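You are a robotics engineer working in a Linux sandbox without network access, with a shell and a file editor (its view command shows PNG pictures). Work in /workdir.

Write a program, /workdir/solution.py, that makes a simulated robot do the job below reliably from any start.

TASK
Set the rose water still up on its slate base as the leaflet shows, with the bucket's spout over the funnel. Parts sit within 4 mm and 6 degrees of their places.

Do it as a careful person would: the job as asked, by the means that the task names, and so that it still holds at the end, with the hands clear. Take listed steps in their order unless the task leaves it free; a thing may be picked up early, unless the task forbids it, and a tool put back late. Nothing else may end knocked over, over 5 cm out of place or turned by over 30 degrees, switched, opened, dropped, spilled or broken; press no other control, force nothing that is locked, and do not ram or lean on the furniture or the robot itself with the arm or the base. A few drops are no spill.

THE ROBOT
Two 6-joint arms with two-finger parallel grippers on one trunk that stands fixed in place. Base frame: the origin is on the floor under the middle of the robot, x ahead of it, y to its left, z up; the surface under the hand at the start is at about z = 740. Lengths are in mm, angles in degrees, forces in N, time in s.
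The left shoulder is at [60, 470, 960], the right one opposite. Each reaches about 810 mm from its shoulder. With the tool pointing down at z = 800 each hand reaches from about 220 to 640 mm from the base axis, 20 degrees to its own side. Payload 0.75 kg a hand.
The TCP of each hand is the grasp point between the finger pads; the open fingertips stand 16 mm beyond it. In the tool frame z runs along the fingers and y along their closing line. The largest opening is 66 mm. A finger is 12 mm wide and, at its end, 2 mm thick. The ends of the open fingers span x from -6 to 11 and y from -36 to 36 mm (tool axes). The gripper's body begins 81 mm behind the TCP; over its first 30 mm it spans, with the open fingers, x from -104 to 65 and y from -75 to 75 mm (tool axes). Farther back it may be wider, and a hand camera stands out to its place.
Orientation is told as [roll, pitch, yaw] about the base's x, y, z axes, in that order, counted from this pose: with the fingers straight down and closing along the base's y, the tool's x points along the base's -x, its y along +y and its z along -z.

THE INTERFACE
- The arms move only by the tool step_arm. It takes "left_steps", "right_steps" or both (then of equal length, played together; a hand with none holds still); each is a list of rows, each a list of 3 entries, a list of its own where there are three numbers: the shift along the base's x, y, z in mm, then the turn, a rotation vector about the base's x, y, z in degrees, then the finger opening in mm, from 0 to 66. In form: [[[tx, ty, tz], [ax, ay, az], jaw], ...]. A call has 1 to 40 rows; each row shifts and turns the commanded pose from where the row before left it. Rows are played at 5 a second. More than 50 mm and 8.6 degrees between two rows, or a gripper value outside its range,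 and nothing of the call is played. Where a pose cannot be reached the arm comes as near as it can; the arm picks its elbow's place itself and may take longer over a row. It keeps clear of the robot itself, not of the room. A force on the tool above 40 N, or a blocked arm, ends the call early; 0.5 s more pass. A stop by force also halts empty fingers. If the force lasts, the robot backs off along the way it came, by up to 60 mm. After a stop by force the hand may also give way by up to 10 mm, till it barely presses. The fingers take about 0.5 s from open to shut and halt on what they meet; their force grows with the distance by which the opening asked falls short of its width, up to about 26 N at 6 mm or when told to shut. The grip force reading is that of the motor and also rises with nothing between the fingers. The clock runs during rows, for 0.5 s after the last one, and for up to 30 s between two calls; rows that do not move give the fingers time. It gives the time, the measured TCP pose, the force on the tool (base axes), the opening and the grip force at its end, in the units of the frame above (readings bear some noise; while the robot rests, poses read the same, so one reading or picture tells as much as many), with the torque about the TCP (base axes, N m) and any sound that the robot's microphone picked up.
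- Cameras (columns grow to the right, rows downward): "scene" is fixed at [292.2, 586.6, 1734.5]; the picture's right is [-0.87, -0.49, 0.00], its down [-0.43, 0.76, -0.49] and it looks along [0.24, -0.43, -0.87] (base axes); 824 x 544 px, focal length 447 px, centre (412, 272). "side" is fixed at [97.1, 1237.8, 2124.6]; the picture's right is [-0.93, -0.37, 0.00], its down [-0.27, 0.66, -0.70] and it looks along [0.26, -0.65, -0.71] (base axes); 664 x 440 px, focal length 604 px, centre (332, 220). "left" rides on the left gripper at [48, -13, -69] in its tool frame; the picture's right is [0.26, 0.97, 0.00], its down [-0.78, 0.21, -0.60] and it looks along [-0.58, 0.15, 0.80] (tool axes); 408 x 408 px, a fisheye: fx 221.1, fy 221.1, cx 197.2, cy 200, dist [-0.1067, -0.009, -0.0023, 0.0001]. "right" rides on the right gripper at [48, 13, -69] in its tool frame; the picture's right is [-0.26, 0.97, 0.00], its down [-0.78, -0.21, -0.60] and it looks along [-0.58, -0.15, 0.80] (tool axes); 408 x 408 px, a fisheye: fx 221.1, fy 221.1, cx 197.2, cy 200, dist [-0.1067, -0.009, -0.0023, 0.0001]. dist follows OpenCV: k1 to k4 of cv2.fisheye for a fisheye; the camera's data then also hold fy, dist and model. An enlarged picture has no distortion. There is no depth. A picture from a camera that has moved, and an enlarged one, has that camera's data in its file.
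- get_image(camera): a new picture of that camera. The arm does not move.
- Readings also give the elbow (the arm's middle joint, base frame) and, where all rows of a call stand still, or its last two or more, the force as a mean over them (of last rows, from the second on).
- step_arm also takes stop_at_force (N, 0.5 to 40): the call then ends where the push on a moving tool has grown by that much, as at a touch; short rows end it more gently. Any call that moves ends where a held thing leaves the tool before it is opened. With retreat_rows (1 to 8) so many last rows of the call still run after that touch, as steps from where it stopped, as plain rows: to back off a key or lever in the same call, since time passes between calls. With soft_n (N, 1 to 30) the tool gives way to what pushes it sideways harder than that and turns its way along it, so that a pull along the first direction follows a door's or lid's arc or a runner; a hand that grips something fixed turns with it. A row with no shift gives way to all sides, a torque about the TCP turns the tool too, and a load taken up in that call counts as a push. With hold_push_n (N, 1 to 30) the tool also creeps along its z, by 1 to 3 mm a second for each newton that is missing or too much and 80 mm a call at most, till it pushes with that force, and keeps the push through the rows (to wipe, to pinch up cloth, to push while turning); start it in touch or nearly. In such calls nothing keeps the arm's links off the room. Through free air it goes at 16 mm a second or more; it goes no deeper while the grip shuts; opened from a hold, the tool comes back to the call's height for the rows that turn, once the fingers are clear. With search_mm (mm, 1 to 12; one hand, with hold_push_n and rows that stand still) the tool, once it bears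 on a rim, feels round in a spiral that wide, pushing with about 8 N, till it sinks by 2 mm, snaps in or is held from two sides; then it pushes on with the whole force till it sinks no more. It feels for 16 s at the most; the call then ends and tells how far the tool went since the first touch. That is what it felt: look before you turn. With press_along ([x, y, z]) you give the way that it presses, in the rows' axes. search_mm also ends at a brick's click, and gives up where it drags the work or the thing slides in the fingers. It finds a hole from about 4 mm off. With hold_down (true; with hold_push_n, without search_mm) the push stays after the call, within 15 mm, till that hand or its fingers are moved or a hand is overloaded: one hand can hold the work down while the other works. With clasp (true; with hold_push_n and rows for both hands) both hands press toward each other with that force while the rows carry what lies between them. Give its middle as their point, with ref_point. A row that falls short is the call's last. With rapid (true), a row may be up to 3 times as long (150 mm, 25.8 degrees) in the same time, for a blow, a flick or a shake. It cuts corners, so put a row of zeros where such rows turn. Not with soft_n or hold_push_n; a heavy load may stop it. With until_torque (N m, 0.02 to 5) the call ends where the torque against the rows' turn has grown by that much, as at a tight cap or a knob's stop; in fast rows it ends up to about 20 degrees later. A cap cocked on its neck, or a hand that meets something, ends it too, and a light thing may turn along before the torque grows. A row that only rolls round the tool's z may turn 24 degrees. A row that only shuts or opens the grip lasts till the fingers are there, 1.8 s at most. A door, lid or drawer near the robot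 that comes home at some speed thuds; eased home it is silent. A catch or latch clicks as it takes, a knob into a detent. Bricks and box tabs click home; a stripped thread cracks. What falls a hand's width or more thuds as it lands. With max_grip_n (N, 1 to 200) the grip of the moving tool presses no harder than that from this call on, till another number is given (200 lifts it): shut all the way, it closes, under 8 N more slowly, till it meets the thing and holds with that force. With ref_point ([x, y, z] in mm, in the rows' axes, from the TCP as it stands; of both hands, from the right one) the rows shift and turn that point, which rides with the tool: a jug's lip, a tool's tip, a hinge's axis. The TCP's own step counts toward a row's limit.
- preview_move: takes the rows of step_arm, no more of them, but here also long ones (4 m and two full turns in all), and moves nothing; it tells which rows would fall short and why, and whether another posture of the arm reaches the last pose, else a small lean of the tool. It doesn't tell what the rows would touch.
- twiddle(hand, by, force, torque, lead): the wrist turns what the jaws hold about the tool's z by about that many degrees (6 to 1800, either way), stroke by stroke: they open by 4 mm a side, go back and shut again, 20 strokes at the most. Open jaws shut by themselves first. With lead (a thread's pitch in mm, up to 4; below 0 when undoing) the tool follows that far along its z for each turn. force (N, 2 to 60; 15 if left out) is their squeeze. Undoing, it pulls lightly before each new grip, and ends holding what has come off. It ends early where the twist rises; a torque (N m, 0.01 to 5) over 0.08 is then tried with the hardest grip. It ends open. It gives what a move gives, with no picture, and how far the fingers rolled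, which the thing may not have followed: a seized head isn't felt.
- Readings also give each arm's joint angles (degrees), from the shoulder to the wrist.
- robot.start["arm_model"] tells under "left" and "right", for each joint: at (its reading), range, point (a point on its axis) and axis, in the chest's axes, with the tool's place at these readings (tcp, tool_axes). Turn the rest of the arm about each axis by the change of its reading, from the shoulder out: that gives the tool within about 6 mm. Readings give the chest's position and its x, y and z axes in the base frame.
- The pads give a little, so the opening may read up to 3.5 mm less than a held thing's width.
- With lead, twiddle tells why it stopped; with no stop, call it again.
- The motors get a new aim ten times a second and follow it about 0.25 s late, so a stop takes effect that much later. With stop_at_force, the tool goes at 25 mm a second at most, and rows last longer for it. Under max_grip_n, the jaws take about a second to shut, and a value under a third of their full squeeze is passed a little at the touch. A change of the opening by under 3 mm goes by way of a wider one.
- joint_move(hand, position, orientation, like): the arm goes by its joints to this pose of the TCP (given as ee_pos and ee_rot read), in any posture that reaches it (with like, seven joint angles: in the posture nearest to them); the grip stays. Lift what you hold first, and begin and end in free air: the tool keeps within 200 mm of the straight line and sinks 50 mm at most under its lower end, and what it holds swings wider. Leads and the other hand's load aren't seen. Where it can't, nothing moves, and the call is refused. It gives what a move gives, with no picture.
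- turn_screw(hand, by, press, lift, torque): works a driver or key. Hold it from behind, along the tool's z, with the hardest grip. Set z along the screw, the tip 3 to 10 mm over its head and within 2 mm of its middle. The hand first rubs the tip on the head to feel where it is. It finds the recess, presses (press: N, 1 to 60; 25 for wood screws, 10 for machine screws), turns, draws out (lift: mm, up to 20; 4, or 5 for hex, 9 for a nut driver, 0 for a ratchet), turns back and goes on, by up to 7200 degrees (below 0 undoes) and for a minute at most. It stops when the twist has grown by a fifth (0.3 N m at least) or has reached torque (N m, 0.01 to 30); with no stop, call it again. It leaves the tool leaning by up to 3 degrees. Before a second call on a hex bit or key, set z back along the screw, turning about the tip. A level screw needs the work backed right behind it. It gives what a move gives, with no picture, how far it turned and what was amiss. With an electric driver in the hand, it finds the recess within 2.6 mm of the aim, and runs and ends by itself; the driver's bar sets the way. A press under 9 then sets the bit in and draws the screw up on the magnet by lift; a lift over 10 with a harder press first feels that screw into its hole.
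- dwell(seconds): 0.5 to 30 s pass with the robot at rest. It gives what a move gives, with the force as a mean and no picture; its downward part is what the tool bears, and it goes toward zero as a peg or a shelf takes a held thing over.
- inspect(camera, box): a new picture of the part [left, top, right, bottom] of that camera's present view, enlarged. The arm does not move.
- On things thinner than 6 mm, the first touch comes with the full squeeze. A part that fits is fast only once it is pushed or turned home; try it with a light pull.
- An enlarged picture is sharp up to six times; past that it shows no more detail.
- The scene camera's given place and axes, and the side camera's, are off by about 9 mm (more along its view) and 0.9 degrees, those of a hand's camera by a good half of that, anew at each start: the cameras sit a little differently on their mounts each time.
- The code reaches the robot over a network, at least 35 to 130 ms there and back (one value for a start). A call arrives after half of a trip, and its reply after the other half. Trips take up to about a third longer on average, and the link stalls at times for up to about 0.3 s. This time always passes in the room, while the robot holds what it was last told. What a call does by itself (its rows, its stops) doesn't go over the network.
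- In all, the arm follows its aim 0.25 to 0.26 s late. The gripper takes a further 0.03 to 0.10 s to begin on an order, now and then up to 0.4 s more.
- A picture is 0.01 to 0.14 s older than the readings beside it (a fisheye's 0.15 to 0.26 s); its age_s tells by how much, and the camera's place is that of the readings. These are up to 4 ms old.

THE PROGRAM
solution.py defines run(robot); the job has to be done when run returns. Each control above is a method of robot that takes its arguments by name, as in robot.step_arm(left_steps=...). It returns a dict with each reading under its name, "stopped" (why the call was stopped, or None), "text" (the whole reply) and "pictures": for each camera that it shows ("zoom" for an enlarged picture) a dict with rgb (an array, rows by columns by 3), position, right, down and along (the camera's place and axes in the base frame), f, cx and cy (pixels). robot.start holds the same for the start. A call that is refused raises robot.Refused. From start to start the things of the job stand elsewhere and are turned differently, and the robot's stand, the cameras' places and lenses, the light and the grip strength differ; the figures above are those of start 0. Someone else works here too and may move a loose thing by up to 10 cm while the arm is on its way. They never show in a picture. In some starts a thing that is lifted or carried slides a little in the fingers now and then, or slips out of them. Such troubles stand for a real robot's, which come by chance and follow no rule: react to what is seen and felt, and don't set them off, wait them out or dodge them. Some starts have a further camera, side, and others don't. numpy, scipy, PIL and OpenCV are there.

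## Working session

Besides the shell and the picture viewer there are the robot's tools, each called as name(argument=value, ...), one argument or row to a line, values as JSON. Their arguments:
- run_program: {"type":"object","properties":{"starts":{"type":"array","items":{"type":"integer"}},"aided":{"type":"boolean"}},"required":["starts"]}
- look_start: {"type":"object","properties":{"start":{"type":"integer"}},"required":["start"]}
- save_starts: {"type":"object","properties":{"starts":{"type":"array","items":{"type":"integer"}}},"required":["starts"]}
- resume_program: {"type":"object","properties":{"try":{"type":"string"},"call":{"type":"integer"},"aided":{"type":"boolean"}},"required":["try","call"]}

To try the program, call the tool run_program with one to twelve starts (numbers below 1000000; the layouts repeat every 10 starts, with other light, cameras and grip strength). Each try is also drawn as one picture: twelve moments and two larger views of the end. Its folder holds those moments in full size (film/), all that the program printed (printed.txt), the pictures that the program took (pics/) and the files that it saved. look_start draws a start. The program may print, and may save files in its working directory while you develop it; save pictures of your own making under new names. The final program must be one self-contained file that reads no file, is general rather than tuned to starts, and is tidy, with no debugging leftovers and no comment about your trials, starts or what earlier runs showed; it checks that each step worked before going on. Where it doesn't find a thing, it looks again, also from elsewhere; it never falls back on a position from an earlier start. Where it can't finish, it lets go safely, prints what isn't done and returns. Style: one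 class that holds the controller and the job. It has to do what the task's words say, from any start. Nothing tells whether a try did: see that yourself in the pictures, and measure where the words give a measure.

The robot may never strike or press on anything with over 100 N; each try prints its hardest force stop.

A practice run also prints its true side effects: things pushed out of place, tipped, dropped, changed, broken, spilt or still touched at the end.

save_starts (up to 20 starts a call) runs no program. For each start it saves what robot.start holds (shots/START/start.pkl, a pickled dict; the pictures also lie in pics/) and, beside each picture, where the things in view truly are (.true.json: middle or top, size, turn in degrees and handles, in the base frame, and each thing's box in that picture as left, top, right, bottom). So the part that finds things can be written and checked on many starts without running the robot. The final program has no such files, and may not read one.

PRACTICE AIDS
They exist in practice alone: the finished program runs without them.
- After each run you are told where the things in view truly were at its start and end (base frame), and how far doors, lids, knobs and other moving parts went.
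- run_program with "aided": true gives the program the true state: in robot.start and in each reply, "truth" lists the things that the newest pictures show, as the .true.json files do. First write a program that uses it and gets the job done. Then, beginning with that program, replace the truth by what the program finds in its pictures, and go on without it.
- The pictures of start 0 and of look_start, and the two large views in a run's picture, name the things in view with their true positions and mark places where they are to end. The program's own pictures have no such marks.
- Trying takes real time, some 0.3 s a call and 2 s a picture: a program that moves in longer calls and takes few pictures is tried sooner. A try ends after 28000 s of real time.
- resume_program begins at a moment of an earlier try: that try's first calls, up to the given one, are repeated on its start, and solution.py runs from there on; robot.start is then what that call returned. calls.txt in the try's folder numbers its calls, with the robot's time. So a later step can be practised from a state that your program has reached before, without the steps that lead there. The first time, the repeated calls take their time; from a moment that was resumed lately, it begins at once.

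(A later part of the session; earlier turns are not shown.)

```bash
cd /workdir; cat src/b_things.py; sed -n 330,360p src/f_plan.py; cat dev/replay.py; cat dev/wrap.py
```

```text
# ---------------------------------------------------------------------- things
# A thing's own frame has its origin under the middle of its foot, z up. Colours are shares of red, green and blue.

TABLE, BOARD, PIPE_HALF, PIPE_ARCH = 740.0, 9.0, 60.0, 39.4
COPPER, BRASS, GREY = (.52, .30, .18), (.48, .37, .15), (.325, .333, .342)
WALNUT, BEECH, PINK = (.435, .318, .247), (.405, .338, .257), (.43, .27, .32)
AZIMUTHS = 48
SPINS = turns_about_z(np.arange(AZIMUTHS) * 360 / AZIMUTHS)


def ring(inner, outer, low, high, x, y=0, colour=None):
    return Lathe([(inner, low), (outer, low), (outer, high), (inner, high)], colour, x, y)


def upright(height, width):
    """A place to pinch on the thing's own axis: its frame (z along the round piece) and width."""
    return shift((0, 0, height)), width


def end_to_end(length):
    """The two ways to pinch a short thing by its ends."""
    return [(frame(turn(EX * angle * DEG), EZ * length / 2), length) for angle in (90, -90)]


class Kind:
    """What is known of a thing before it is seen.

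    `on` names what it stands in when it is in place, and the point of that where each of its `feet` lies
    then; `depth` is how far it sinks in there. It looks the same after 1/`fold` of a turn about its axis
    (0: after any turn), and that turn matters to the hand and the job only if it is `keyed`. Its first
    `core` solids, if any, look the same after more turns than that; the others are its detail. It is
    `two_ended` if it looks much the same upside down. Its measures hold to within `rough`.
    """

    def __init__(self, name, solids, grips=(), on=None, depth=0, feet=((0, 0, 0),), fold=0, core=0,
                 keyed=False, two_ended=False, step=1.5, rough=.15, **looks):
        self.name, self.grips, self.on, self.depth, self.feet = name, grips, on, depth, np.array(feet, float)
        self.turns = SPINS[::AZIMUTHS // fold] if keyed else SPINS
        self.fold, self.keyed, self.rough, self.shape = fold, keyed, rough, Shape(solids, step, **looks)
        self.core = Shape(solids[:core], step) if core else self.shape
        self.detail = Shape(solids[core:], step) if core and keyed else None
        self.core_fold = fold if not core else 0 if isinstance(solids[0], Lathe) else 2
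        self.flip = frame(turn(EX * np.pi), 2 * self.shape.centre) if two_ended else None
        self.slender = isinstance(solids[0], Tube)
        self.skin = thin_out(self.shape.point, 9)
        self.broad_footed = isinstance(solids[0], Lathe) and solids[0].grid[1, 0, 0] > 10

    @lru_cache(64)
    def rests(self, level):
        """Poses on a flat: upright (level 0), lying as it can by itself (1), or propped up anyhow (2)."""
        if level and not self.on:
            return []
        tilts = [0] if level == 0 else np.array([22, 45, 68, 90, 115, 180]) * DEG
        if level == 1:
            angles = np.arange(10, 151) * DEG
            heights = np.max((self.core.centre - self.core.point)[:, 1:] @ [np.sin(angles), np.cos(angles)], 0)
            tilts = [angles[k] for k in range(12, len(angles) - 12) if heights[k] <= heights[k - 12:k + 13].min()]
        poses = []
        for tilt in tilts:
            span = 2 * np.pi / (1 if tilt % np.pi else self.core_fold or np.inf)
            step = np.clip(10 / self.core.radius, 6 * DEG, 20 * DEG)
            for yaw in np.linspace(0, span, max(1, round(span / step)), endpoint=False):
                rotation = about("ZX", [yaw, tilt])
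                lowest = np.min(self.core.point @ rotation[2])
                if rotation[0] @ self.shape.front <= 0:
                    poses.append(frame(rotation, np.r_[-rotation[:2] @ self.core.centre, -lowest]))
        return poses


def list_kinds():
    """The furniture of the job, then the parts in the leaflet's order."""
    def board(name, holders):
        return Kind(name, [box((-125, 125), (-145, 145), (0, BOARD), BEECH)]
                    + [ring(a, b, BOARD, top, x, y) for a, b, top, x, y in holders], fold=1, core=1, step=3, rough=.8)

    posts = [box((24.5, 28.6), (-5, 5), (11, 45), None, frame(turn(EZ * k * 60 * DEG))) for k in range(6)]
    bend, ends = np.linspace(0, np.pi / 2, 8), (-PIPE_HALF, PIPE_HALF)
    leg = [(PIPE_HALF, 15)] + list(zip(PIPE_HALF - 18.4 * (1 - np.cos(bend)), PIPE_ARCH - 18.4 * (1 - np.sin(bend))))
    tip = [(0, 0), (3.7, 0), (4.9, 1.8), (4.9, 15), (0, 15)]
    along_x, leaning = turn(EY * 90 * DEG), frame(turn(EX * 60 * DEG), (0, 0, 1.5))
    panels = (((-197, 198), (7.5, 268.5)), ((-197, 198), (94, 181.5)), ((-131, -65), (7.5, 268.5)),
              ((1, 67), (94, 268.5)), ((105, 194), (26, 65)))
    return [
        Kind("slate", [box((-150, 150), (-65, 65), (0, 17.7), GREY), ring(29.65, 33.15, 18, 28, -92),
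                       ring(19.7, 23.2, 18, 23, -92), ring(22.5, 26, 18, 34, 28, colour=BRASS),
                       ring(22.75, 26.25, 18, 28, 100)], fold=1),
        board("boiler board", [(6, 10.5, 17, 18, -109)]),
        board("cooler board", [(19, 23, 17, -75, 85), (6, 10.5, 17, -104, -89), (6, 10.5, 17, 16, -89),
                               (6, 10.5, 25, 90, -88)]),
        Kind("leaflet", [box((-206, 206), (3, 185), (0, 3)), box((-206, 206), (0, 300), (-3, 0), GREY, leaning)]
             + [box(xs, ys, (-1, .3), None, leaning) for xs, ys in panels],
             fold=1, step=4, rough=6, clarity=.8, front=leaning[:3, 2]),
        Kind("burner", [Lathe([(0, 0), (17.6, 0), (19, 2), (19, 20), (15, 24), (7.2, 24), (6.2, 22.3), (6.2, 10),
                               (0, 10)], GREY)],
             [upright(17, 38), upright(19.5, 38), upright(12, 38), *end_to_end(24)], {"slate": (-92, 0, 18)}, 5),
        Kind("wick holder", [Lathe([(0, 0), (3.9, 0), (5.4, 2.5), (5.4, 11.2), (8, 11.2), (8, 21.5), (7.4, 22.3),
                                    (3.3, 22.3), (3.3, 25.3), (2.6, 27), (0, 27)], BRASS)],
             [upright(17.5, 16), upright(21, 16), *end_to_end(27)], {"burner": (0, 0, 12.8)}, 11.2, step=.8),
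        Kind("stand", [Lathe([(24.5, 0), (27.5, 0), (29, 2), (29, 12), (24.5, 12)]),
                       Lathe([(23.1, 44), (29, 44), (29, 56), (24.5, 56), (23.1, 54)], GREY)] + posts,
             [upright(50, 58)], {"slate": (-92, 0, 18)}, 10, fold=6, two_ended=True, clarity=.8),
        Kind("pot", [Lathe([(0, 0), (21.2, 0), (22.5, 2), (22.5, 11.7), (32, 11.7), (40.8, 19.3), (44, 32.5),
                            (41.1, 46.8), (33.2, 56.8), (26, 62), (26, 78), (24.7, 78), (23.4, 75.4), (23.4, 62.3),
                            (20, 62.3), (20, 60), (0, 30)], COPPER)],
             [upright(71, 52), upright(75, 52)], {"stand": (0, 0, 44.3)}, 11.7),
        Kind("sieve", [Lathe([(0, 0), (21.9, 0), (22.8, 1.5), (22.8, 3), (3, 3), (3, 16), (6, 16), (6, 25.7),
                              (4.7, 27), (0, 27)], COPPER)],
             [upright(21.5, 12), upright(25, 12)], {"pot": (0, 0, 62)}, 16),
        Kind("column", [Lathe([(21.1, 0), (21.3, 0), (22.5, 2), (22.5, 11.8), (26, 11.8), (26.3, 14), (26.3, 69),
                               (26, 72), (24.7, 72), (23.4, 70), (23.4, 27.5), (21.1, 27.5)], COPPER)],
             [upright(61, 52), upright(42, 52)], {"pot": (0, 0, 66.2)}, 11.8, two_ended=True),
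        Kind("basket", [Lathe([(0, 0), (20.6, 0), (22.5, 2.6), (22.5, 28.2), (0, 28.2)], (.37, .315, .315)),
                        Lathe([(0, 28), (3, 28), (3, 47), (6, 47), (6, 56.8), (5.1, 58), (0, 58)])],
             [upright(52.5, 12), upright(56, 12), upright(18, 45)], {"column": (0, 0, 26.2)}, 45.8, clarity=.8),
        Kind("dome", [Lathe([(20, 0), (21.3, 0), (22.5, 1.8), (22.5, 11.9), (26, 11.9), (28.7, 19.2), (29, 27.3),
                             (25.2, 36.7), (18.4, 42.8), (9.5, 50), (9.5, 62), (7.5, 62), (5.6, 59.6), (5.6, 45),
                             (20, 30)], COPPER)],
             [upright(56.5, 19), upright(60, 19), upright(24, 58)], {"column": (0, 0, 60.1)}, 11.9),
        Kind("bottle", [Lathe([(0, 0), (18.7, 0), (22, 2.4), (22, 60.2), (19.2, 70.2), (8.8, 78.5), (8.8, 92),
                               (6.1, 92), (6.1, 70), (0, 70)]), ring(21, 22.25, 16, 56, 0, colour=PINK)],
             [upright(85.5, 17.6), upright(89.5, 17.6), upright(50, 44)], {"slate": (100, 0, 18)}, 10),
        Kind("funnel", [Lathe([(0, 0), (4, 0), (5.4, 3.3), (5.4, 16.3), (22, 34), (22, 43), (20.4, 43), (20.4, 34.5),
                               (2.7, 17.2), (0, 17.2)], GREY)],
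             [upright(38.5, 44)], {"bottle": (0, 0, 72)}, 20),
        Kind("pillar", [Lathe([(0, 0), (20.6, 0), (21.8, 1.8), (21.8, 22.6), (15.9, 33.9), (15.9, 112.4), (26, 124.2),
                               (26, 136), (19.7, 136), (18.3, 134.4), (18.3, 127), (0, 127)], WALNUT)],
             [upright(130, 52), upright(100, 31.8), upright(72, 31.8)], {"slate": (28, 0, 18)}, 16,
             two_ended=True),
        Kind("bucket", [Lathe([(0, 0), (16, 0), (17.5, 2), (17.5, 10.2), (29, 10.2), (29, 78), (29.6, 78.8),
                               (29.6, 82), (29, 83), (27.1, 83), (27.1, 12), (0, 12)], COPPER),
                        Tube([(34, 19.1), (62.2, 16.35), (69.5, 13.15), (72.2, 6.5)], 3.35),
                        Tube([(28, 19.7), (34, 19.1)], 4.4)],
             [upright(70, 58), upright(48, 58)], {"pillar": (0, 0, 125.3)}, 10.7, fold=1, core=1, keyed=True),
        Kind("coil", [Lathe([(0, 0), (23.6, 0), (25.5, 2.4), (25.5, 3.9), (24.8, 4), (24.8, 57), (21.2, 61),
                             (18.3, 56), (18.3, 5), (0, 5)], COPPER),
                      Lathe([(0, 66.4), (4, 66.4), (9.5, 75.8), (9.5, 93), (7.4, 93), (5.4, 90.2), (5.4, 82),
                             (0, 82)], BRASS)],
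             [upright(86, 19), upright(90.5, 19), upright(38, 49.6)], {"bucket": (0, 0, 14.2)}, 68.8,
             clarity=.85, vague=(52, 70)),
        Kind("pipe", [Tube([(-x, z) for x, z in leg] + leg[::-1], 5.9, COPPER)] + [Lathe(tip, x=x) for x in ends],
             [(frame(along_x, (0, 0, PIPE_ARCH)), 12)] + [(shift((x, 0, 21)), 12) for x in ends],
             {"dome": (0, 0, 51), "coil": (0, 0, 82.5)}, 11.5, [(x, 0, 0) for x in ends], fold=2, keyed=True),
    ]
        sights = turns @ window
        eyes = target - distance * self.chance.uniform(.85, 1.4, (len(sights), 1)) * sights
        joints = arm.solve(frames(turns, eyes - turns @ arm.camera.local[:3, 3]))
        worth = -.001 * norm(STRIDE * (joints - arm.joints)) - .3 * np.abs(joints[:, 3]) - .005 * norm(eyes - target)
        for eye in self.eyes[-8:]:
            worth -= 2 * np.exp(-norm(eyes - eye) / (.4 * distance))
        usable = np.flatnonzero(in_range(joints, 5 * DEG))
        usable = usable[self.room(arm, joints[usable], OPEN) > 15] if len(usable) else usable
        usable, points = usable[np.argsort(-worth[usable])[:12]], points[::1 + len(points) // 40]
        if not len(usable):
            return None
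        hidden = [scene.screen(eye, but, arms=[scene.other(arm)])(points).mean() for eye in eyes[usable]]
        best = usable[np.argmax(worth[usable] - 4 * np.array(hidden))]
        self.eyes.append(eyes[best])
        return joints[best]

    def rest_posture(self, arm):
        """The folded posture that hides least of the table from the fixed cameras."""
        scene, places = self.scene, grid_of(range(320, 720, 50), range(-550, 551, 50), TABLE + 30)
        postures = np.array([[waist * arm.side, -28, 122, 0, 72, 0] for waist in (-78, -45, -20, 0)]) * DEG

        def hiding(posture):
            covers = [arm.balls(posture[None], OPEN)]
            return sum(behind_balls(scene.cameras[name].pose[:3, 3], covers, places).mean() * weight
                       for name, weight in zip(scene.fixed, (1, .5)))
        return min(postures, key=hiding)
"""usage: from replay import *; b, robot = load('011_start39'[, 'pot'])  -> builder + robot that replays recorded replies"""
import sys, os, pickle, glob, types, cv2, numpy as np
class Diverged(BaseException): pass
class Robot:
    class Refused(Exception): pass
    def __init__(s, run, first=0, last=1e9):
        d = f'/workdir/runs/{run}'; s.rec, s.last = {}, last; f = open(d + '/rec.pkl', 'rb'); zs = []
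        s.start = pickle.load(open(d + '/start.pkl', 'rb')) if os.path.exists(d + '/start.pkl') else None
        while True:
            try: r = pickle.load(f)
            except EOFError: break
            s.rec[r[0]] = r
            if r[1] == 'inspect': zs.append(r[0])
        files = sorted(glob.glob(d + '/pics/*_zoom.png'), key=lambda p: int(p.split('/')[-1].split('_')[0]))
        s.files = dict(zip(zs, files[-len(zs):])); s.n = first
    def data(s, n):
        p = dict(s.rec[n][3]['pictures']['zoom']); p['rgb'] = cv2.imread(s.files[n])[:, :, ::-1].copy(); return p
    def __getattr__(s, name):
        def call(**k):
            s.n += 1
            if s.n > s.last or s.n not in s.rec or s.rec[s.n][1] != name or k.get('camera') != s.rec[s.n][2].get('camera'): raise Diverged(s.n, name)
            rep = dict(s.rec[s.n][3])
            if name == 'inspect': rep['pictures'] = {'zoom': s.data(s.n)}
            return rep
        return call
def load(run, ck=None, last=1e9):
    d = f'/tmp/rp_start{run.split("start")[-1]}'; os.makedirs(d + '/ov', exist_ok=True); os.chdir(d)
    m = types.ModuleType('<run_path>'); sys.modules['<run_path>'] = m
    exec(compile(open('/workdir/dev/lib.py').read() + open('/workdir/dev/wrap.py').read(), '/workdir/solution.py', 'exec'), m.__dict__)
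    r = Robot(run, 0, last); spy = m.Spy(r)
    if ck:
        u = m.Upk(open(f'/workdir/runs/{run}/ck_{ck}.pkl', 'rb')); u.robot = spy; spy.n, dd = u.load(); r.n = spy.n; b = m.Dev.__new__(m.Dev); b.__dict__ = dd; m.patch(b)
    else: b = m.Dev(spy)
    return m, b, r


# ---- dev wrapper
import os, sys, types, pickle, time, json, glob, traceback
np.set_printoptions(precision=1, suppress=True, linewidth=200)
CONF = json.load(open('/workdir/dev/conf.json'))
START = int(os.getcwd().split('start')[-1])
LOG = open('log.txt', 'w', buffering=1)
T0 = time.time(); REC = open('rec.pkl', 'wb')
def log(*a): print('%4.0f/%3.0f' % (time.time() - T0, time.process_time()), *a, file=LOG)
KINDS = list_kinds(); list_kinds = lambda: KINDS
class Pk(pickle.Pickler):
    def persistent_id(s, o):
        if isinstance(o, Kind): return ('k', KINDS.index(o))
        if isinstance(o, Shape): return ('s', [k.shape for k in KINDS].index(o))
        if isinstance(o, Spy): return ('r', 0)
class Upk(pickle.Unpickler):
    def persistent_load(s, p): return KINDS[p[1]] if p[0] == 'k' else KINDS[p[1]].shape if p[0] == 's' else s.robot
    def find_class(s, m, n): return globals()[n] if n in globals() and not m.startswith(('numpy', 'scipy')) else super().find_class(m, n)
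class Spy:
    def __init__(s, r): s.r, s.start, s.Refused, s.n = r, r.start, r.Refused, 0
    def __getattr__(s, name):
        def call(**k):
            s.n += 1
            try: rep = getattr(s.r, name)(**k)
            except s.Refused as e: log('REFUSED', name, e); raise
            REC.write(pickle.dumps((s.n, name, k, {a: ({c: {x: y for x, y in p.items() if x != 'rgb'} for c, p in b.items()} if a == 'pictures' else b) for a, b in rep.items() if a != 'text'}))); REC.flush()
            if name in ('step_arm', 'joint_move'):
                h = k.get('hand') or ('left' if 'left_steps' in k else 'right'); rows = k.get(h + '_steps', [])
                log(f'#{s.n} {h[0]} rows {len(rows)} pos', np.array(rep[h + '_ee_pos']), 'F', np.array(rep[h + '_ft_force']), 'w', rep[h + '_grip_width'], rep['stopped'] or '', [l for l in rep.get('text', '').split('\n') if 'ound' in l or 'heard' in l] or '')
            return rep
        return call
CUR = dict(pic=None, im=None, name='', line='')
def flush_pic():
    if CUR['im'] is not None: cv2.imwrite(f"ov/{CUR['name']}.jpg", CUR['im']); log('  ' + CUR['name'], CUR['line'])
    CUR.update(pic=None, im=None, line='')
def mark(pic, fit, ok):
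    if CUR['pic'] is not pic:
        flush_pic(); CUR.update(pic=pic, im=pic.rgb[:, :, ::-1].copy(), name=pic.tag)
    if fit is not None and hasattr(fit, 'outline'):
        for a, b in fit.outline.pixels.astype(int):
            if 0 <= a < pic.size[0] and 0 <= b < pic.size[1]: CUR['im'][b, a] = (0, 255, 0) if ok else (0, 0, 255)
_track, _fingers, _near, _take, _surprise, LAST = Scene.track, Scene.find_fingers, fit_near, Scene.take_in, Filter.surprise, {}
def fit_near(*a):
    f = LAST['fit'] = _near(*a)
    if hasattr(f, 'pose'): f.outline = Outline(a[0], a[1], f.pose, a[4], 170)
    return f
def surprise(s, *a):
    x = _surprise(s, *a); LAST.setdefault('x', x); return x
def take_in(s, t, pic, fit):
    LAST.pop('x', 0); ok = _take(s, t, pic, fit); fit.surprise = LAST['x']
    if ok: t.quality = fit.quality
    return ok
Filter.surprise, Scene.take_in = surprise, take_in
def track(s, pic, t, *a):
    LAST['fit'] = None; was = t.centre; ok = _track(s, pic, t, *a); f = LAST['fit']
    mark(pic, f, ok)
    if f is not None: CUR['line'] += ' | %s %s q%.2f s%.2f' % (t.name[:7], {True: '+', False: '-', None: '?'}[ok], f.quality, f.share) + (' x%.0f d%.1f' % (f.surprise, norm(t.centre - was)) if hasattr(f, 'surprise') else '')
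    return ok
def fingers(s, pic, arm):
    ok = _fingers(s, pic, arm); f = LAST['fit']; mark(pic, f, ok); CUR['line'] += ' fingers q%.2f cam %s' % (f.quality, arm.camera.local[:3, 3]); return ok
Scene.track, Scene.find_fingers = track, fingers
def _init(s, text): Exception.__init__(s, text); flush_pic(); log('>> TROUBLE', text)
Trouble.__init__ = _init
_disc = Scene.discover
def discover(s, pics, things, level, bar):
    for t in _disc(s, pics, things, level, bar):
        text = f'found {t.name} L{level} {t.centre} tilt {np.degrees(np.arccos(t.pose[2, 2])):.0f} q{t.quality:.2f}'
        yield t
        flush_pic(); log('>>', text, '->', t.known, '%.2f' % t.quality)
Scene.discover = discover
def dkey(n):
    if 'board' in n: return n.replace(' parts', '')
    return next(k for k in ('slate', 'stand', 'pot', 'burner', 'wick holder', 'sieve', 'column', 'basket', 'dome', 'bottle', 'funnel', 'pillar', 'bucket', 'coil', 'pipe', '') if k in n)
class Dev(StillBuilder):
    def trace(s, text): flush_pic(); log('>>', text)
    def photograph(s, name, box, patch=None):
        p = super().photograph(name, box, patch); p.tag = '%04d_%s' % (s.robot.n, name); return p
    def save(s, tag):
        with open(f'ck_{tag}.pkl', 'wb') as f: Pk(f).dump((s.robot.n, s.__dict__))
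        s.trace(f'CHECKPOINT {tag} call {s.robot.n}')
    def report(s):
        tr = {dkey(t['name']): t for f in glob.glob(f'/workdir/shots/{START % 10}/pics/*.true.json') for t in json.load(open(f))['things']}; out = []
        for n, t in s.scene.things.items():
            if not t.known: out.append(n + ' MISSING'); continue
            if n not in tr: log(n, t.centre); continue
            P = apply(t.pose, t.shape.point); e = (P.min(0) + P.max(0)) / 2 - tr[n]['centre'] if tr[n]['tilt'] > 2 else t.centre - tr[n]['centre']
            tilt = np.degrees(np.arccos(t.pose[2, 2])); log(n, e, 'tilt %.0f/%.0f' % (tilt, tr[n]['tilt']))
            if norm(e) > 22 or abs(tilt - tr[n]['tilt']) > 6: out.append('%s %s t%.0f/%.0f' % (n, e, tilt, tr[n]['tilt']))
        print('survey %.0fs cpu %.0f' % (time.time() - T0, time.process_time()), out)
    def align(s, name):
        s.trace('ALIGN ' + name); super().align(name)
    def survey(s):
        if not getattr(s, 'surveyed', False): super().survey(); s.surveyed = True; s.report()
        for n in CONF.get('force', {}).get(str(START % 10), []):
            t = s.scene.things[n]; was = t.centre; s.save('rake' + n[:4])
            try: s.review(s.scene.things['pipe']); s.look_closely(t); s.draw_near(t)
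            except Trouble as e: print(e); s.recover()
            s.review(t); print('raked', n, was, t.centre - was, 'tilt %.0f pipe tilt %.0f' % tuple(np.degrees(np.arccos([t.pose[2, 2], s.scene.things['pipe'].pose[2, 2]]))))
        if CONF.get('stop') == 'survey': raise Trouble('dev stop')
    def install(s, t):
        tag = t.name.split()[0]; k = s.__dict__.setdefault('cks', Counter()); k[tag] += 1
        s.save(tag + (str(k[tag]) if k[tag] > 1 else ''))
        if t.name == CONF.get('stop') or time.time() - T0 > CONF.get('limit', 1e9): raise KeyError('dev stop')
        super().install(t)
    def look_at_seat(s, name, t, *a):
        seen = super().look_at_seat(name, t, *a); o = s.scene.offset(t, s.scene.seat(t)); w = sys._getframe(1).f_locals.get('wanted')
        s.trace(('check' if a else f'wanted {w:.1f}' if w is not None else 'far') + f' aside {o[0]:.1f} height {o[1]:.1f} lean {o[2] / DEG:.1f} seen {seen}'); return seen
    def check_still(s):
        super().check_still(); s.trace('STILL ' + ' '.join('%s %.1f/%.1f/%.1f' % (t.name[:4], *(np.array(s.scene.offset(t, s.scene.seat(t))) * [1, 1, 1 / DEG])) for t in s.scene.parts if t.seated))
    def pick(s, t, arm, grip, tool):
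        s.trace(f'PICK {t.name} {arm.name} width {grip.width} tilt {grip.tilt / DEG:.0f} cost {grip.cost:.1f} at {t.centre} q {arm.solve(tool[None])[0] / DEG}')
        super().pick(t, arm, grip, tool)
        own = inverse(tool) @ s.planned; d = twist_between(own, t.local, apply(own, grip.site[:3, 3]))
        s.trace(f'in hand: shift {d[:3]} turn {d[3:] / DEG} width {arm.opening}')
_plan = Planner.next_move
def plan(s, t):
    r = _plan(s, t); Dev.planned = r and r[0].pose.copy(); log('planned', t.name, 'NOTHING' if r is None else (r[0].name, None if r[4] is None else r[4][:3, 3])); return r
Planner.next_move = plan
_haul = Planner.haul
def haul(s, t, p):
    r = _haul(s, t, p); Dev.planned = p.pose.copy(); log('haul', t.name, t.centre, r and (r[0][:3, 3], r[0][:3, 0], r[0][:3, 2], r[1], r[2].name, None if r[5] is None else r[5][:3, 3])); return r
Planner.haul = haul
_ends = Scene.check_ends
def ends(s, pic, t, fit):
    was = t.pose; _ends(s, pic, t, fit); log('ends', t.name, 'q%.2f other %.2f' % (fit.quality, LAST['fit'].quality), 'FLIPPED' * int(was[:3, 2] @ t.pose[:3, 2] < 0)); LAST['fit'] = fit
Scene.check_ends = ends
def patch(b):
    b.planner.__dict__.setdefault('open', set()); b.scene.__dict__.setdefault('misses', Counter())
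    for t in b.scene.things.values(): t.__dict__.setdefault('hints', []); t.__dict__.setdefault('tried', []); t.__dict__.setdefault('denials', []); t.__dict__.setdefault('evidence', Counter())
def run(robot):
    os.makedirs('ov', exist_ok=True); robot = Spy(robot)
    m = types.ModuleType(__name__); m.__dict__.update(globals()); sys.modules[__name__] = m
    if CONF.get('resume'):
        u = Upk(open(CONF['resume'] if isinstance(CONF['resume'], str) else CONF['resume'][str(START)], 'rb')); u.robot = robot; robot.n, d = u.load(); b = Dev.__new__(Dev); b.__dict__ = d
        patch(b)
    else: b = Dev(robot); pickle.dump(robot.start, open('start.pkl', 'wb'))
    try: b.run()
    except Exception: traceback.print_exc(limit=-3)
    flush_pic(); print('end %.0fs cpu %.0f calls %d seated' % (time.time() - T0, time.process_time(), robot.n), sum(t.seated for t in b.scene.parts))
```

```bash
cd /workdir; sed -n 1,330p src/g_job.py
```

```text
# ------------------------------------------------------------------------- job

WHOLE_TABLE = [((570, 0), (310, 620))]
TILES = [((x, y), (135, 225)) for x in (395, 660) for y in (-445, 0, 445)]
LOOSE_TOP = TABLE + 80      # no part that rests on table, board or slate has its middle higher
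TRIES = 9


class Trouble(Exception):
    """A step did not work."""


class StillBuilder:
    """Holds the robot's controls and builds the still with them."""

    def __init__(self, robot):
        self.robot, self.scene = robot, Scene(robot.start)
        self.planner = Planner(self.scene)
        self.rests = {arm: self.planner.rest_posture(arm) for arm in self.scene.arms}
        self.places = grid_of(range(300, 780, 40), range(-640, 641, 40), TABLE + 25)
        self.unseen = np.ones(len(self.places))

    def call(self, control, **arguments):
        """Uses one of the robot's controls; a refusal is a trouble like any other."""
        try:
            return control(**arguments)
        except self.robot.Refused as refusal:
            raise Trouble(f"a call was refused: {refusal}") from refusal

    # -- moving

    def take_readings(self, reply):
        for arm in self.scene.arms:
            arm.read(reply)

    def anchor(self, arm):
        """Gives the motors a known aim, where the arm now is."""
        aim = arm.aim_for(arm.joints)
        pose, s = arm.shoulder @ links(aim[None])[2][0], arm.side
        with suppress(Trouble):
            self.take_readings(self.call(
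                self.robot.joint_move, hand=arm.name, position=pose[:3, 3].tolist(),
                orientation=Rotation.from_matrix(pose[:3, :3] @ DOWN).as_euler("xyz", degrees=True).tolist(),
                like=np.insert(aim / DEG * [-s, 1, 1, -s, 1, -s], 2, 0).tolist()))
            arm.aim, arm.adrift = aim, False

    def play(self, arm, aims, jaws):
        """Sends the motors through the aims, one to a row."""
        poses, rows = links(np.vstack([arm.aim, aims]))[2], []
        for a, b, jaw in zip(poses, poses[1:], jaws):
            twist = twist_between(a, b, a[:3, 3])
            parts = int(max(norm(twist[:3]) / 48, norm(twist[3:]) / (8.4 * DEG))) + 1
            rows += [[(twist[:3] / parts).tolist(), (twist[3:] / parts / DEG).tolist(), float(jaw)]] * parts
        arm.aim, arm.jaw = aims[-1], jaws[-1]
        for first in range(0, len(rows), 40):
            try:
                reply = self.call(self.robot.step_arm, **{arm.name + "_steps": rows[first:first + 40]})
                self.take_readings(reply)
                if reply["stopped"]:
                    raise Trouble(f"the {arm.name} arm {reply['stopped']}")
            except Trouble:
                arm.aim, arm.adrift = arm.aim_for(arm.joints), True
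                raise

    def follow(self, arm, legs, pace, free):
        """Moves along legs, each a run of postures, easing in and out; in `free` air it learns from the miss."""
        aims = []
        for leg in legs:
            steps = np.diff(links(leg)[2][:, :3, 3], axis=0)
            rows = 1.57 * len(steps) * max(norm(steps).max() / pace, norm(np.diff(leg, axis=0)).max() / (9 * DEG))
            way = np.clip((leg[-1] - leg[len(leg) // 2]) / (.07 * DEG), -1, 1)
            for place in (1 - np.cos(np.linspace(0, np.pi, int(rows) + 4)[1:])) / 2 * len(steps):
                joints = np.array([np.interp(place, range(len(leg)), angles) for angles in leg.T])
                aims.append(arm.aim_for(joints, way))
        self.play(arm, aims + aims[-1:] * 2, [arm.jaw] * (len(aims) + 2))
        sent, reached = links(np.array([legs[-1][-1], arm.joints]))[2]
        miss = twist_between(sent, reached, sent[:3, 3])
        if norm(miss[:3]) > 18 or norm(miss[3:]) > 4 * DEG:
            arm.adrift = True
        elif free:
            lesson = .35 * np.clip(legs[-1][-1] - arm.joints, -DEG, DEG)
            arm.bias = np.clip(arm.bias + lesson, -2 * DEG, 2 * DEG)

    def reach(self, arm, pose, pace=14, free=True):
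        """Takes the hand straight to a pose near by."""
        start = arm.tool.pose
        twist = twist_between(start, arm.within_reach(pose), start[:3, 3])
        leg = arm.solve(np.array([nudge(start, share * twist, start[:3, 3]) for share in np.linspace(0, 1, 7)]))
        if not in_range(leg[1:], -4 * DEG).all() or np.abs(np.diff(leg, axis=0)).max() > 25 * DEG:
            raise Trouble(f"a place is beyond the {arm.name} arm's reach")
        self.follow(arm, [leg], pace, free)

    def travel(self, arm, joints, opening=None):
        """Takes the arm to a posture by a way that is clear."""
        if arm.adrift:
            self.anchor(arm)
        if opening not in (None, arm.jaw):
            if any(self.planner.room(arm, arm.joints[None], gap)[0] < 4 for gap in (opening, (arm.jaw + opening) // 2)):
                self.park(arm)
            arm.jaw = opening
        for berth, tipping in ((14, 35), (10, 70), (4, 180), (1, 180)):
            path = self.planner.route(arm, joints, round(arm.grip.width if arm.held else arm.jaw), berth, tipping * DEG)
            if path is not None:
                break
        else:
            raise Trouble(f"no clear way was found for the {arm.name} arm")
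        self.follow(arm, [np.linspace(a, b, 7) for a, b in zip(path, path[1:])], 32 if arm.held else 44, True)
        if arm.adrift and np.abs(joints - arm.joints).max() < 10 * DEG:
            self.anchor(arm)
            self.follow(arm, [np.linspace(arm.joints, joints, 7)], 14, True)
        if arm.adrift:
            raise Trouble(f"the {arm.name} arm did not get where it was sent")

    def park(self, arm):
        if np.abs(self.rests[arm] - arm.joints).max() > 8 * DEG:
            self.travel(arm, self.rests[arm])

    def work_jaws(self, arm, openings):
        self.play(arm, [arm.aim] * len(openings), openings)

    # -- looking

    def photograph(self, name, box, patch=None):
        reply = self.call(self.robot.inspect, camera=name, box=box)
        return Picture(reply["pictures"]["zoom"], self.scene.cameras[name], patch)

    def look(self, name, things, points, slack=2.0, bar=GOOD_FIT):
        """Looks at the points with a camera, and there for each of the things; gives what `track` tells."""
        scene, box = self.scene, None
        if len(points):
            doubt = scene.doubt(things[0], scene.cameras[name], points.mean(0))
            box = scene.window(name, points, 6 + 2 * slack + 2 * doubt)
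        if box is None:
            return [None] * len(things)
        picture = self.photograph(name, box)
        slacks = [slack] + [slack if thing.kind.on and not thing.seated else .4 for thing in things[1:]]
        return [scene.track(picture, thing, own, bar) for thing, own in zip(things, slacks)]

    def look_at(self, name, thing, others=(), slack=2.0, bar=GOOD_FIT):
        """Whether a camera sees the thing about where it is believed; it also takes in the others."""
        return self.look(name, [thing, *others], self.scene.in_sight(name, thing), slack, bar)[0]

    def look_at_seat(self, name, thing, slack=1.0):
        """Looks at a thing and at its sockets together; tells which of them were seen."""
        scene, supports = self.scene, self.scene.supports(thing)
        spots = [scene.in_sight(name, one) for one in [thing, *supports]]
        if name in scene.fixed and len(spots[0]) < .15 * len(thing.kind.skin):
            return [None] * len(spots)
        spots[1:] = [points[norm(points - socket) < 75] for points, socket in zip(spots[1:], scene.sockets(thing))]
        others = [one for one in scene.known([thing, *supports]) if one.seated or one.name == "slate"]
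        return self.look(name, [thing, *supports, *others], np.vstack(spots), slack)[:len(spots)]

    def calibrate_fingers(self, arm, opening):
        """Looks at the hand's own fingertips at an opening."""
        if abs(arm.opening - opening) > 3:
            self.work_jaws(arm, [opening] * 4)
        tips = finger_shape(round(arm.opening)).point
        box = self.scene.window(arm.name, apply(arm.tool.pose, tips[tips[:, 2] > -20]), 9)
        return self.scene.find_fingers(self.photograph(arm.name, box), arm)

    # -- finding

    def scout(self, name, patches, things, bar, levels=(0, 0, 1, 2)):
        """Searches patches of the table, each a middle and two half sizes, for things not yet known."""
        scene, pictures = self.scene, []
        for patch in patches:
            (x, y), (deep, wide) = patch
            marks = [grid_of(np.linspace(x - deep, x + deep, 7), np.linspace(y - wide, y + wide, 7), z)
                     for z in (TABLE, TABLE + 90)]
            box = scene.window(name, np.vstack(marks), 40)
            pictures += [self.photograph(name, box, patch)] if box else []
        for picture in pictures:
            for thing in scene.known():
                if np.all(np.abs(thing.centre[:2] - picture.patch[0]) < np.add(picture.patch[1], thing.shape.radius)):
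                    scene.track(picture, thing)
        for level in levels:
            for thing in scene.discover(pictures, things, level, bar - .06):
                thing.known = not thing.kind.on or bool(self.look_at(name, thing, slack=3, bar=bar - .05))
        for picture in pictures if any(thing.kind.on for thing in things) else ():
            places = apply(inverse(picture.camera.pose), self.places)
            within = np.all(np.abs(self.places[:, :2] - picture.patch[0]) <= picture.patch[1], 1)
            self.unseen[within & picture.shows(places) & ~scene.screen_of(picture, None)(places)] *= .3
        for thing in things:
            for hint in thing.hints if name in scene.fixed and not thing.known else ():
                self.unseen[np.argmin(norm(self.places - hint))] += 3
            thing.hints.clear()

    def scout_from_afar(self, things, patches, levels=(0, 0, 1, 2)):
        """Searches with the fixed cameras, the arms out of their way."""
        for name in self.scene.fixed:
            if not all(thing.known for thing in things):
                for arm in self.scene.arms:
                    self.park(arm)
                self.scout(name, patches, things, GOOD_FIND, levels)

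    def align(self, name):
        """Learns anew where a fixed camera sits from all that is known, the furniture first."""
        camera = self.scene.cameras[name]
        for arm in self.scene.arms:
            self.park(arm)
        camera.loosen(MOUNTING)
        self.scene.misses[camera] = 0
        self.scout(name, WHOLE_TABLE + TILES[1::3], [], GOOD_FIND)

    def view(self, arm, points, distance, but=()):
        """Takes a hand to where its camera sees the points."""
        self.park(self.scene.other(arm))
        joints = self.planner.viewpoint(arm, points, distance, but)
        if joints is None:
            raise Trouble(f"the {arm.name} hand has no view of a place")
        self.travel(arm, joints, OPEN)

    def look_closely(self, thing):
        """Whether the nearer hand's camera sees a thing from a new side; it also takes in its neighbours."""
        arm, seen = self.scene.arms[int(thing.centre[1] < 0)], None
        with suppress(Trouble):
            self.view(arm, apply(thing.pose, thing.kind.skin), 230, [thing])
            seen = self.look_at(arm.name, thing, self.neighbours(thing), slack=4)
        thing.confirm(seen is not False)
        return seen

    def scout_by_hand(self, things, rounds):
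        """Looks with the hands' cameras where the things are likeliest to be, till all are found."""
        near = np.maximum(1 - (cdist(self.places, self.places) / 150) ** 4, 0)
        for number in range(rounds):
            if all(thing.known for thing in things):
                return
            odds = self.unseen * np.where(self.scene.out_of_the_way(self.places), .03, 1)
            best = np.argmax(near @ odds)
            around = near[best] > .3
            points = self.places[around & (odds >= .4 * odds[around].max())]
            arm = self.scene.arms[int(points[:, 1].mean() < 0)]
            with suppress(Trouble):
                self.view(arm, points, 360)
                bar = GOOD_FIND - .06 * (number >= rounds / 2)
                for group, half in (([thing for thing in things if not thing.kind.on], 330), (things, 135)):
                    if not all(thing.known for thing in group):
                        self.scout(arm.name, [(self.places[best, :2], (half, half))], group, bar)
            self.unseen[around] *= .6

    def survey(self):
        """Finds the furniture and the parts, and learns how the cameras and the arms' readings err."""
        scene, slate = self.scene, self.scene.things["slate"]
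        self.scout_from_afar([thing for thing in scene.things.values() if not thing.kind.on], WHOLE_TABLE, (0, 0))
        self.scout_from_afar(scene.parts, TILES, (0, 0, 1))
        self.scout_from_afar(scene.parts, TILES, (1, 2))
        self.scout_by_hand([slate], 10)
        if not slate.known:
            raise Trouble("the slate was not found")
        for name in scene.fixed[1:]:
            self.align(name)
        for arm in reversed(scene.arms):
            for opening, aside in ((OPEN, 300), (24, 0), (OPEN, 0)):
                points = slate.centre + EY * aside * arm.side + grid_of((-130, 0, 130), (-130, 0, 130), 0)
                with suppress(Trouble):
                    self.view(arm, points, 330, [slate])
                    self.calibrate_fingers(arm, opening)
                    self.look(arm.name, scene.known(), points, 3)
        for part in scene.parts:
            if part.known and sum(part.evidence.values()) < SURE_FIND:
                self.look_closely(part)
        self.scout_by_hand(list(scene.things.values()), 16)
        self.planner.floor = TABLE

    def forget(self, thing):
        """Gives up the belief in a thing; searches will begin near where it was."""
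        self.unseen = .02 + np.exp(-.5 * (norm((self.places - thing.centre)[:, :2]) / 110) ** 2)
        thing.known = False

    def search(self, thing, rounds):
        """Finds a thing again: in its seat or askew there, near where it was last believed, or anywhere."""
        scene, pose, last = self.scene, thing.pose, thing.centre
        self.forget(thing)
        for arm in scene.arms:
            self.park(arm)
        guesses = [(pose, spread(10, 12), None)] if thing.kind.on and last[2] > LOOSE_TOP else []
        if thing.kind.on and all(one.seated or not one.kind.on for one in scene.supports(thing)):
            seat, support = scene.seat(thing), scene.supports(thing)[0]
            guesses = [(seat, spread(1.5, 2), support), (shift(8 * EZ) @ seat, spread(8, 12), support)] + guesses
        for guess in guesses:
            thing.put(*guess)
            if any(self.look_at(name, thing, bar=GOOD_FIND) for name in scene.fixed):
                if scene.is_home(thing) or self.look_closely(thing):
                    return
            thing.put(pose, spread(50, 30))
            thing.known = False
        self.scout_from_afar([thing], [(last[:2], (150, 190))] if thing.kind.on else WHOLE_TABLE)
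        self.scout_by_hand([thing], min(rounds, 2))
        self.scout_from_afar([thing], TILES)
        self.scout_by_hand([thing], rounds)

    def review(self, wanted):
        """Looks whether the loose things still stand where they are believed, and finds those that do not."""
        scene, lost = self.scene, [wanted]
        for name in scene.fixed:
            if scene.misses[scene.cameras[name]] > .6:
                self.align(name)
        for side in (1, -1):
            loose = [thing for thing in scene.known() if not thing.seated and thing.kind.rough < .5
                     and side * thing.centre[1] > 0]
            points = [apply(thing.pose, thing.kind.skin) for thing in loose]
            for thing, seen in zip(loose, self.look("scene", loose, np.vstack(points)) if loose else ()):
                if seen is False and not any(self.look_at(name, thing, slack=4) for name in scene.fixed):
                    thing.known = False
                    lost.insert(0, thing)
        for thing in lost:
            if not thing.known:
                self.search(thing, 14)
        for name in scene.fixed if wanted.known and wanted.kind.keyed else ():
            self.look_at(name, wanted)
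        for _ in range(3):
            if wanted.known and wanted.kind.detail and not wanted.turn_seen:
                self.look_closely(wanted)

    # -- handling

    def neighbours(self, thing):
        return [other for other in self.scene.known([thing]) if other.kind.rough < 1
                and other.shape.distance(apply(inverse(other.pose), thing.centre[None]))[0] < 90]

    def pick(self, thing, arm, grip, tool):
        """Looks at the thing on the way in, pinches it and lifts it."""
        scene, planner, own, axis = self.scene, self.planner, inverse(thing.pose) @ tool, thing.pose[:3, 2]
        self.park(scene.other(arm))
        starts = arm.solve(np.array([grip.backed(tool, back) for back in (95, 70, BACK)]))
        usable = in_range(starts) & (planner.room(arm, starts, grip.opening) > 3) | [False, False, True]
        self.travel(arm, starts[np.argmax(usable)], grip.opening)
        for back in (32, 12):
```

```bash
cd /workdir; sed -n 330,600p src/g_job.py
```

```text
        for back in (32, 12):
            seen = self.look_at(arm.name, thing, self.neighbours(thing))
            thing.confirm(seen or self.look_at(arm.name, thing, slack=8))
            if not thing.known:
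                raise Trouble(f"the {thing.name} is not where it was")
            now = thing.pose @ own
            moved = norm(now[:3, 3] - tool[:3, 3]) > 25 or thing.pose[:3, 2] @ axis < .8
            if moved or np.isinf(planner.rate(arm, now[None], grip, thing, LIFT, 1.5)):
                raise Trouble(f"the {thing.name} needs another grip")
            self.reach(arm, grip.backed(now, back))
        for back, limits in ((12, (2.5, 1.8, 5)), (0, (2.2, 4, 2.2))):
            for _ in range(4):
                goal = grip.backed(thing.pose @ own, back)
                if np.all(np.abs(apply(inverse(goal), arm.tool.pose[:3, 3])) < limits):
                    break
                self.reach(arm, goal, 8, back > 0)
        self.work_jaws(arm, list(np.linspace(grip.opening, max(grip.width - 8, 0), 6)[1:]) + [0] * 3)
        thing.tried.append(tool)
        if not -5 < arm.opening - grip.width < 2.5:
            thing.loosen(spread(4, 6))
            raise Trouble(f"the fingers did not close squarely on the {thing.name}")
        arm.held, arm.grip, arm.origin, thing.seated = thing, grip, thing.pose, False
        in_socket = scene.offset(thing, scene.seat(thing))[0] < 15
        scene.note_pinched(thing, arm)
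        self.reach(arm, shift(EZ * (thing.kind.depth + HOVER if in_socket else LIFT)) @ arm.tool.pose, 10)
        self.find_in_hand(arm)

    def feel_grip(self, arm):
        """Makes sure that the thing is still between the fingers."""
        thing = arm.held
        if arm.opening < arm.grip.width - 6 and not self.look_at(arm.name, thing, slack=4):
            arm.held, thing.known = None, False
            thing.hand_to(None, spread(1, 1))
            raise Trouble(f"the {thing.name} left the fingers")

    def find_in_hand(self, arm):
        """Sees how the thing lies in the fingers; it may have slid, or swung about their closing line."""
        thing, tool = arm.held, arm.tool.pose
        self.feel_grip(arm)
        if self.look_at(arm.name, thing, slack=1.5):
            return
        pivot, pose, axes = apply(thing.pose, arm.grip.site[:3, 3]), thing.pose, both(tool[:3, :3])
        for angle in (0, 15, -15, 35, -35, 55, -55, 80, -80):
            swung = nudge(pose, np.r_[0, 0, 0, tool[:3, 1] * angle * DEG], pivot)
            thing.put(swung, axes @ spread((4, 1, 4), (2, 8, 2)) @ axes.T, arm.tool, arm.tool)
            if self.look_at(arm.name, thing, bar=GOOD_FIND - .05):
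                return
        thing.put(pose, axes @ spread((3, 1, 3), (2, 6, 2)) @ axes.T, arm.tool, arm.tool)
        if not any(self.look_at(name, thing, slack=3) for name in self.scene.fixed):
            raise Trouble(f"the {thing.name} was not seen in the hand")

    def let_go(self, arm):
        """Opens the fingers gently and draws the hand back along them."""
        thing, opening = arm.held, arm.grip.opening
        self.work_jaws(arm, list(np.linspace(max(arm.opening - 3, 0), opening, 5)) + [opening])
        arm.held = None
        thing.hand_to(None, spread(1.5, 2))
        poses = np.array([arm.grip.backed(arm.tool.pose, BACK + more) for more in (0, 15, 30)])
        room = np.minimum(self.planner.room(arm, arm.solve(poses), opening), 8)
        self.reach(arm, poses[np.argmax(np.where(in_range(arm.solve(poses)), room, -FAR))])

    def set_down(self, arm, pose):
        """Stands the held thing on a free spot."""
        thing, spin = arm.held, self.planner.choose_turn(arm, pose, HOVER)
        if spin is None:
            raise Trouble(f"the {thing.name} cannot be set down as it lies in the hand")
        self.travel(arm, arm.solve((shift(EZ * HOVER) @ pose @ spin @ inverse(thing.local))[None])[0])
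        for height in (6, 0, -.5, -1.5):
            if height > -1:
                self.find_in_hand(arm)
            self.reach(arm, shift(EZ * height) @ pose @ spin @ inverse(thing.local), 8, height > 0)
            if self.scene.offset(thing, pose)[1] < .8:
                break
        self.let_go(arm)
        thing.tried.clear()
        if not self.look_at(arm.name, thing, slack=3):
            thing.known = False

    def insert(self, arm):
        """Lowers the held thing into its socket in small steps, each checked by eye."""
        scene, thing = self.scene, arm.held
        depth = thing.kind.depth
        spin = self.planner.choose_turn(arm, scene.seat(thing), depth + HOVER)
        if spin is None:
            raise Trouble(f"the {thing.name} cannot be put in as it lies in the hand")

        def hand_at(height):
            return shift(EZ * height) @ scene.seat(thing) @ spin @ inverse(thing.local)

        self.travel(arm, arm.solve(hand_at(depth + HOVER)[None])[0])
        for support in scene.supports(thing):
            support.loosen(spread((.4, .4, .02), (.02, .02, .1)))
        wanted, height = depth + HOVER, np.inf
        for _ in range(24):
            self.feel_grip(arm)
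            seen = self.look_at_seat(arm.name, thing)
            if not seen[0] and wanted > depth:
                self.find_in_hand(arm)
            if wanted > depth and (wanted > depth + 10 or not all(seen)):
                views = [seen] + [self.look_at_seat(name, thing) for name in scene.fixed]
                if any(sights.count(False) > 1 and not any(sights) for sights in list(zip(*views))[1:]):
                    raise Trouble(f"the place for the {thing.name} is not where it was")
            before, (aside, height, lean) = height, scene.offset(thing, scene.seat(thing))
            inside = height < depth - 3 and aside < 3.5
            if lean > 20 * DEG:
                raise Trouble(f"the {thing.name} has turned in the fingers")
            if aside < 3.5 and height < (3.2 if wanted < -5 else 2.2):
                return self.let_go(arm)
            if wanted < depth and (height > before - 1 or not inside):
                wanted = wanted - 5 if height - wanted < 11 and aside < 2.5 + inside else depth + 5
            elif inside:
                wanted = max(height - 22, min(wanted, 2) - 4)
            else:
                wanted = depth + 5 if height > depth + 9 or aside > 1.8 else depth - 7
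            self.reach(arm, hand_at(wanted), 8, wanted > depth)
        raise Trouble(f"the {thing.name} does not go in")

    def check_seated(self, thing, cameras):
        """Whether the thing is seen to stand in its place."""
        scene = self.scene
        seen = [self.look_at_seat(name, thing, 2.5)[0] for name in cameras]
        if not any(seen):
            thing.known = False
        elif scene.is_home(thing):
            scene.note_seated(thing)
        return thing.seated

    def stow(self, arm):
        """Gets rid of the held thing gently: on a free spot, or else where it was taken from."""
        scene, thing = self.scene, arm.held
        aside, height, _ = scene.offset(thing, scene.seat(thing))
        if aside < 25 and height < thing.kind.depth + HOVER - 5:
            with suppress(Trouble):
                self.reach(arm, shift(EZ * (thing.kind.depth + HOVER - height)) @ arm.tool.pose, 8)
        for spot in [*self.planner.free_spots(thing), arm.origin]:
            if arm.held:
                with suppress(Trouble):
                    self.set_down(arm, spot)

    def rake(self, arm, thing, hook, pull):
        """Lowers the held pipe behind a thing, draws the thing nearer with it, and lifts it off again."""
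        pipe, was, top = arm.held, thing.centre, np.ptp(apply(thing.pose, thing.kind.skin)[:, 2]) + 8
        spin = self.planner.choose_turn(arm, hook, top)
        if spin is None:
            raise Trouble(f"the pipe does not reach behind the {thing.name} as it lies in the hand")
        self.travel(arm, arm.solve((shift(EZ * top) @ hook @ spin @ inverse(pipe.local))[None])[0])
        for height in (top, 8, 0):
            self.find_in_hand(arm)
            self.look_at(arm.name, thing, slack=3)
            hook, was = shift(thing.centre - was) @ hook, thing.centre
            self.reach(arm, shift(EZ * height) @ hook @ spin @ inverse(pipe.local), 8)
        way = arm.solve(np.array([shift(share * pull) @ arm.tool.pose for share in np.linspace(.1, 1, 10)]))
        pull = pull * np.cumprod(self.planner.room(arm, way, arm.grip.width, [pipe, thing]) > -2).mean()
        for step in (.5 * pull, pull, .93 * pull, .93 * pull + EZ * top):
            self.reach(arm, shift(step) @ hook @ spin @ inverse(pipe.local), 8, False)
        thing.put(shift(.9 * pull) @ thing.pose, spread((10, 10, 1), 3))
        thing.confirm(self.look_at(arm.name, thing, slack=4))

    def draw_near(self, thing):
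        """Makes one move toward having a part that the fingers cannot get at within their reach."""
        pipe = self.scene.things["pipe"]
        haul = self.planner.haul(thing, pipe) if pipe.known and pipe is not thing else None
        if haul is None:
            raise Trouble(f"the {thing.name} is out of reach")
        hook, pull, arm, grip, tool, stopover = haul
        self.pick(pipe, arm, grip, tool)
        if stopover is None:
            self.rake(arm, thing, hook, pull)
            self.stow(arm)
        else:
            self.set_down(arm, stopover)

    def recover(self):
        """Leaves both hands empty and clear after a step has gone wrong."""
        for arm in self.scene.arms:
            with suppress(Trouble):
                if arm.held:
                    self.feel_grip(arm)
                    self.stow(arm)
            with suppress(Trouble):
                if arm.held:
                    self.let_go(arm)
                elif self.planner.room(arm, arm.joints[None], round(arm.opening))[0] < 3:
                    self.work_jaws(arm, [max(arm.jaw, min(OPEN, arm.opening + 14))] * 4)
                    self.reach(arm, arm.tool.pose @ shift(-EZ * BACK))

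    def check_still(self):
        """Looks with the arms out of the way whether the slate and the parts on it are still in their places."""
        scene, slate = self.scene, self.scene.things["slate"]
        for arm in scene.arms:
            self.park(arm)
        for thing in [slate] + [part for part in scene.parts if part.seated]:
            if thing is slate or all(one.seated or one is slate for one in scene.supports(thing)):
                seen = [self.look_at(name, thing, slack=1.5) for name in scene.fixed]
                if False in seen and not any(seen):
                    self.look_closely(thing)
                if thing is slate and not thing.known:
                    self.search(slate, 6)
                if thing is slate or thing.known and scene.is_home(thing):
                    continue
            thing.seated = False
            thing.hand_to(None, spread(1, 1))

    def install(self, thing):
        """Makes one move toward having a part in its place."""
        scene = self.scene
        self.review(thing)
        if not thing.known:
            raise Trouble(f"the {thing.name} was not found")
        if scene.offset(thing, scene.seat(thing))[0] < 4 and self.check_seated(thing, scene.fixed):
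            return
        move = self.planner.next_move(thing)
        if move is None:
            if not self.look_closely(thing) or thing.centre[2] < LOOSE_TOP:
                self.forget(thing)
                self.scout_by_hand([thing], 1)
            if thing.known and thing.centre[2] < LOOSE_TOP and not self.planner.is_open(thing, {}, .05):
                return self.draw_near(thing)
            raise Trouble(f"no grip takes the {thing.name} to its place")
        part, arm, grip, tool, stopover = move
        self.pick(part, arm, grip, tool)
        if stopover is None:
            self.insert(arm)
            self.check_seated(thing, [arm.name] + scene.fixed)
        else:
            self.set_down(arm, stopover)

    def assemble(self):
        """Takes the first part that is not in its place, again and again, till a last look finds none."""
        tries = Counter()
        while todo := [part for part in self.scene.parts if not part.seated]:
            tries[todo[0]] += 1
            if tries[todo[0]] > TRIES:
                return
            try:
                self.install(todo[0])
                if todo[0].seated and (todo[0].kind.keyed or len(todo) == 1):
                    self.check_still()
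            except Trouble as trouble:
                print(trouble)
                self.recover()
                with suppress(Trouble):
                    self.check_still()

    def run(self):
        """Finds everything, then puts the parts together in the leaflet's order."""
        try:
            self.survey()
            self.assemble()
        except Trouble as trouble:
            print(trouble)
            self.recover()
        for arm in self.scene.arms:
            with suppress(Trouble):
                self.park(arm)
        missing = [part.name for part in self.scene.parts if not part.seated]
        print("Not in place: " + ", ".join(missing) if missing else "The still is set up.")
```

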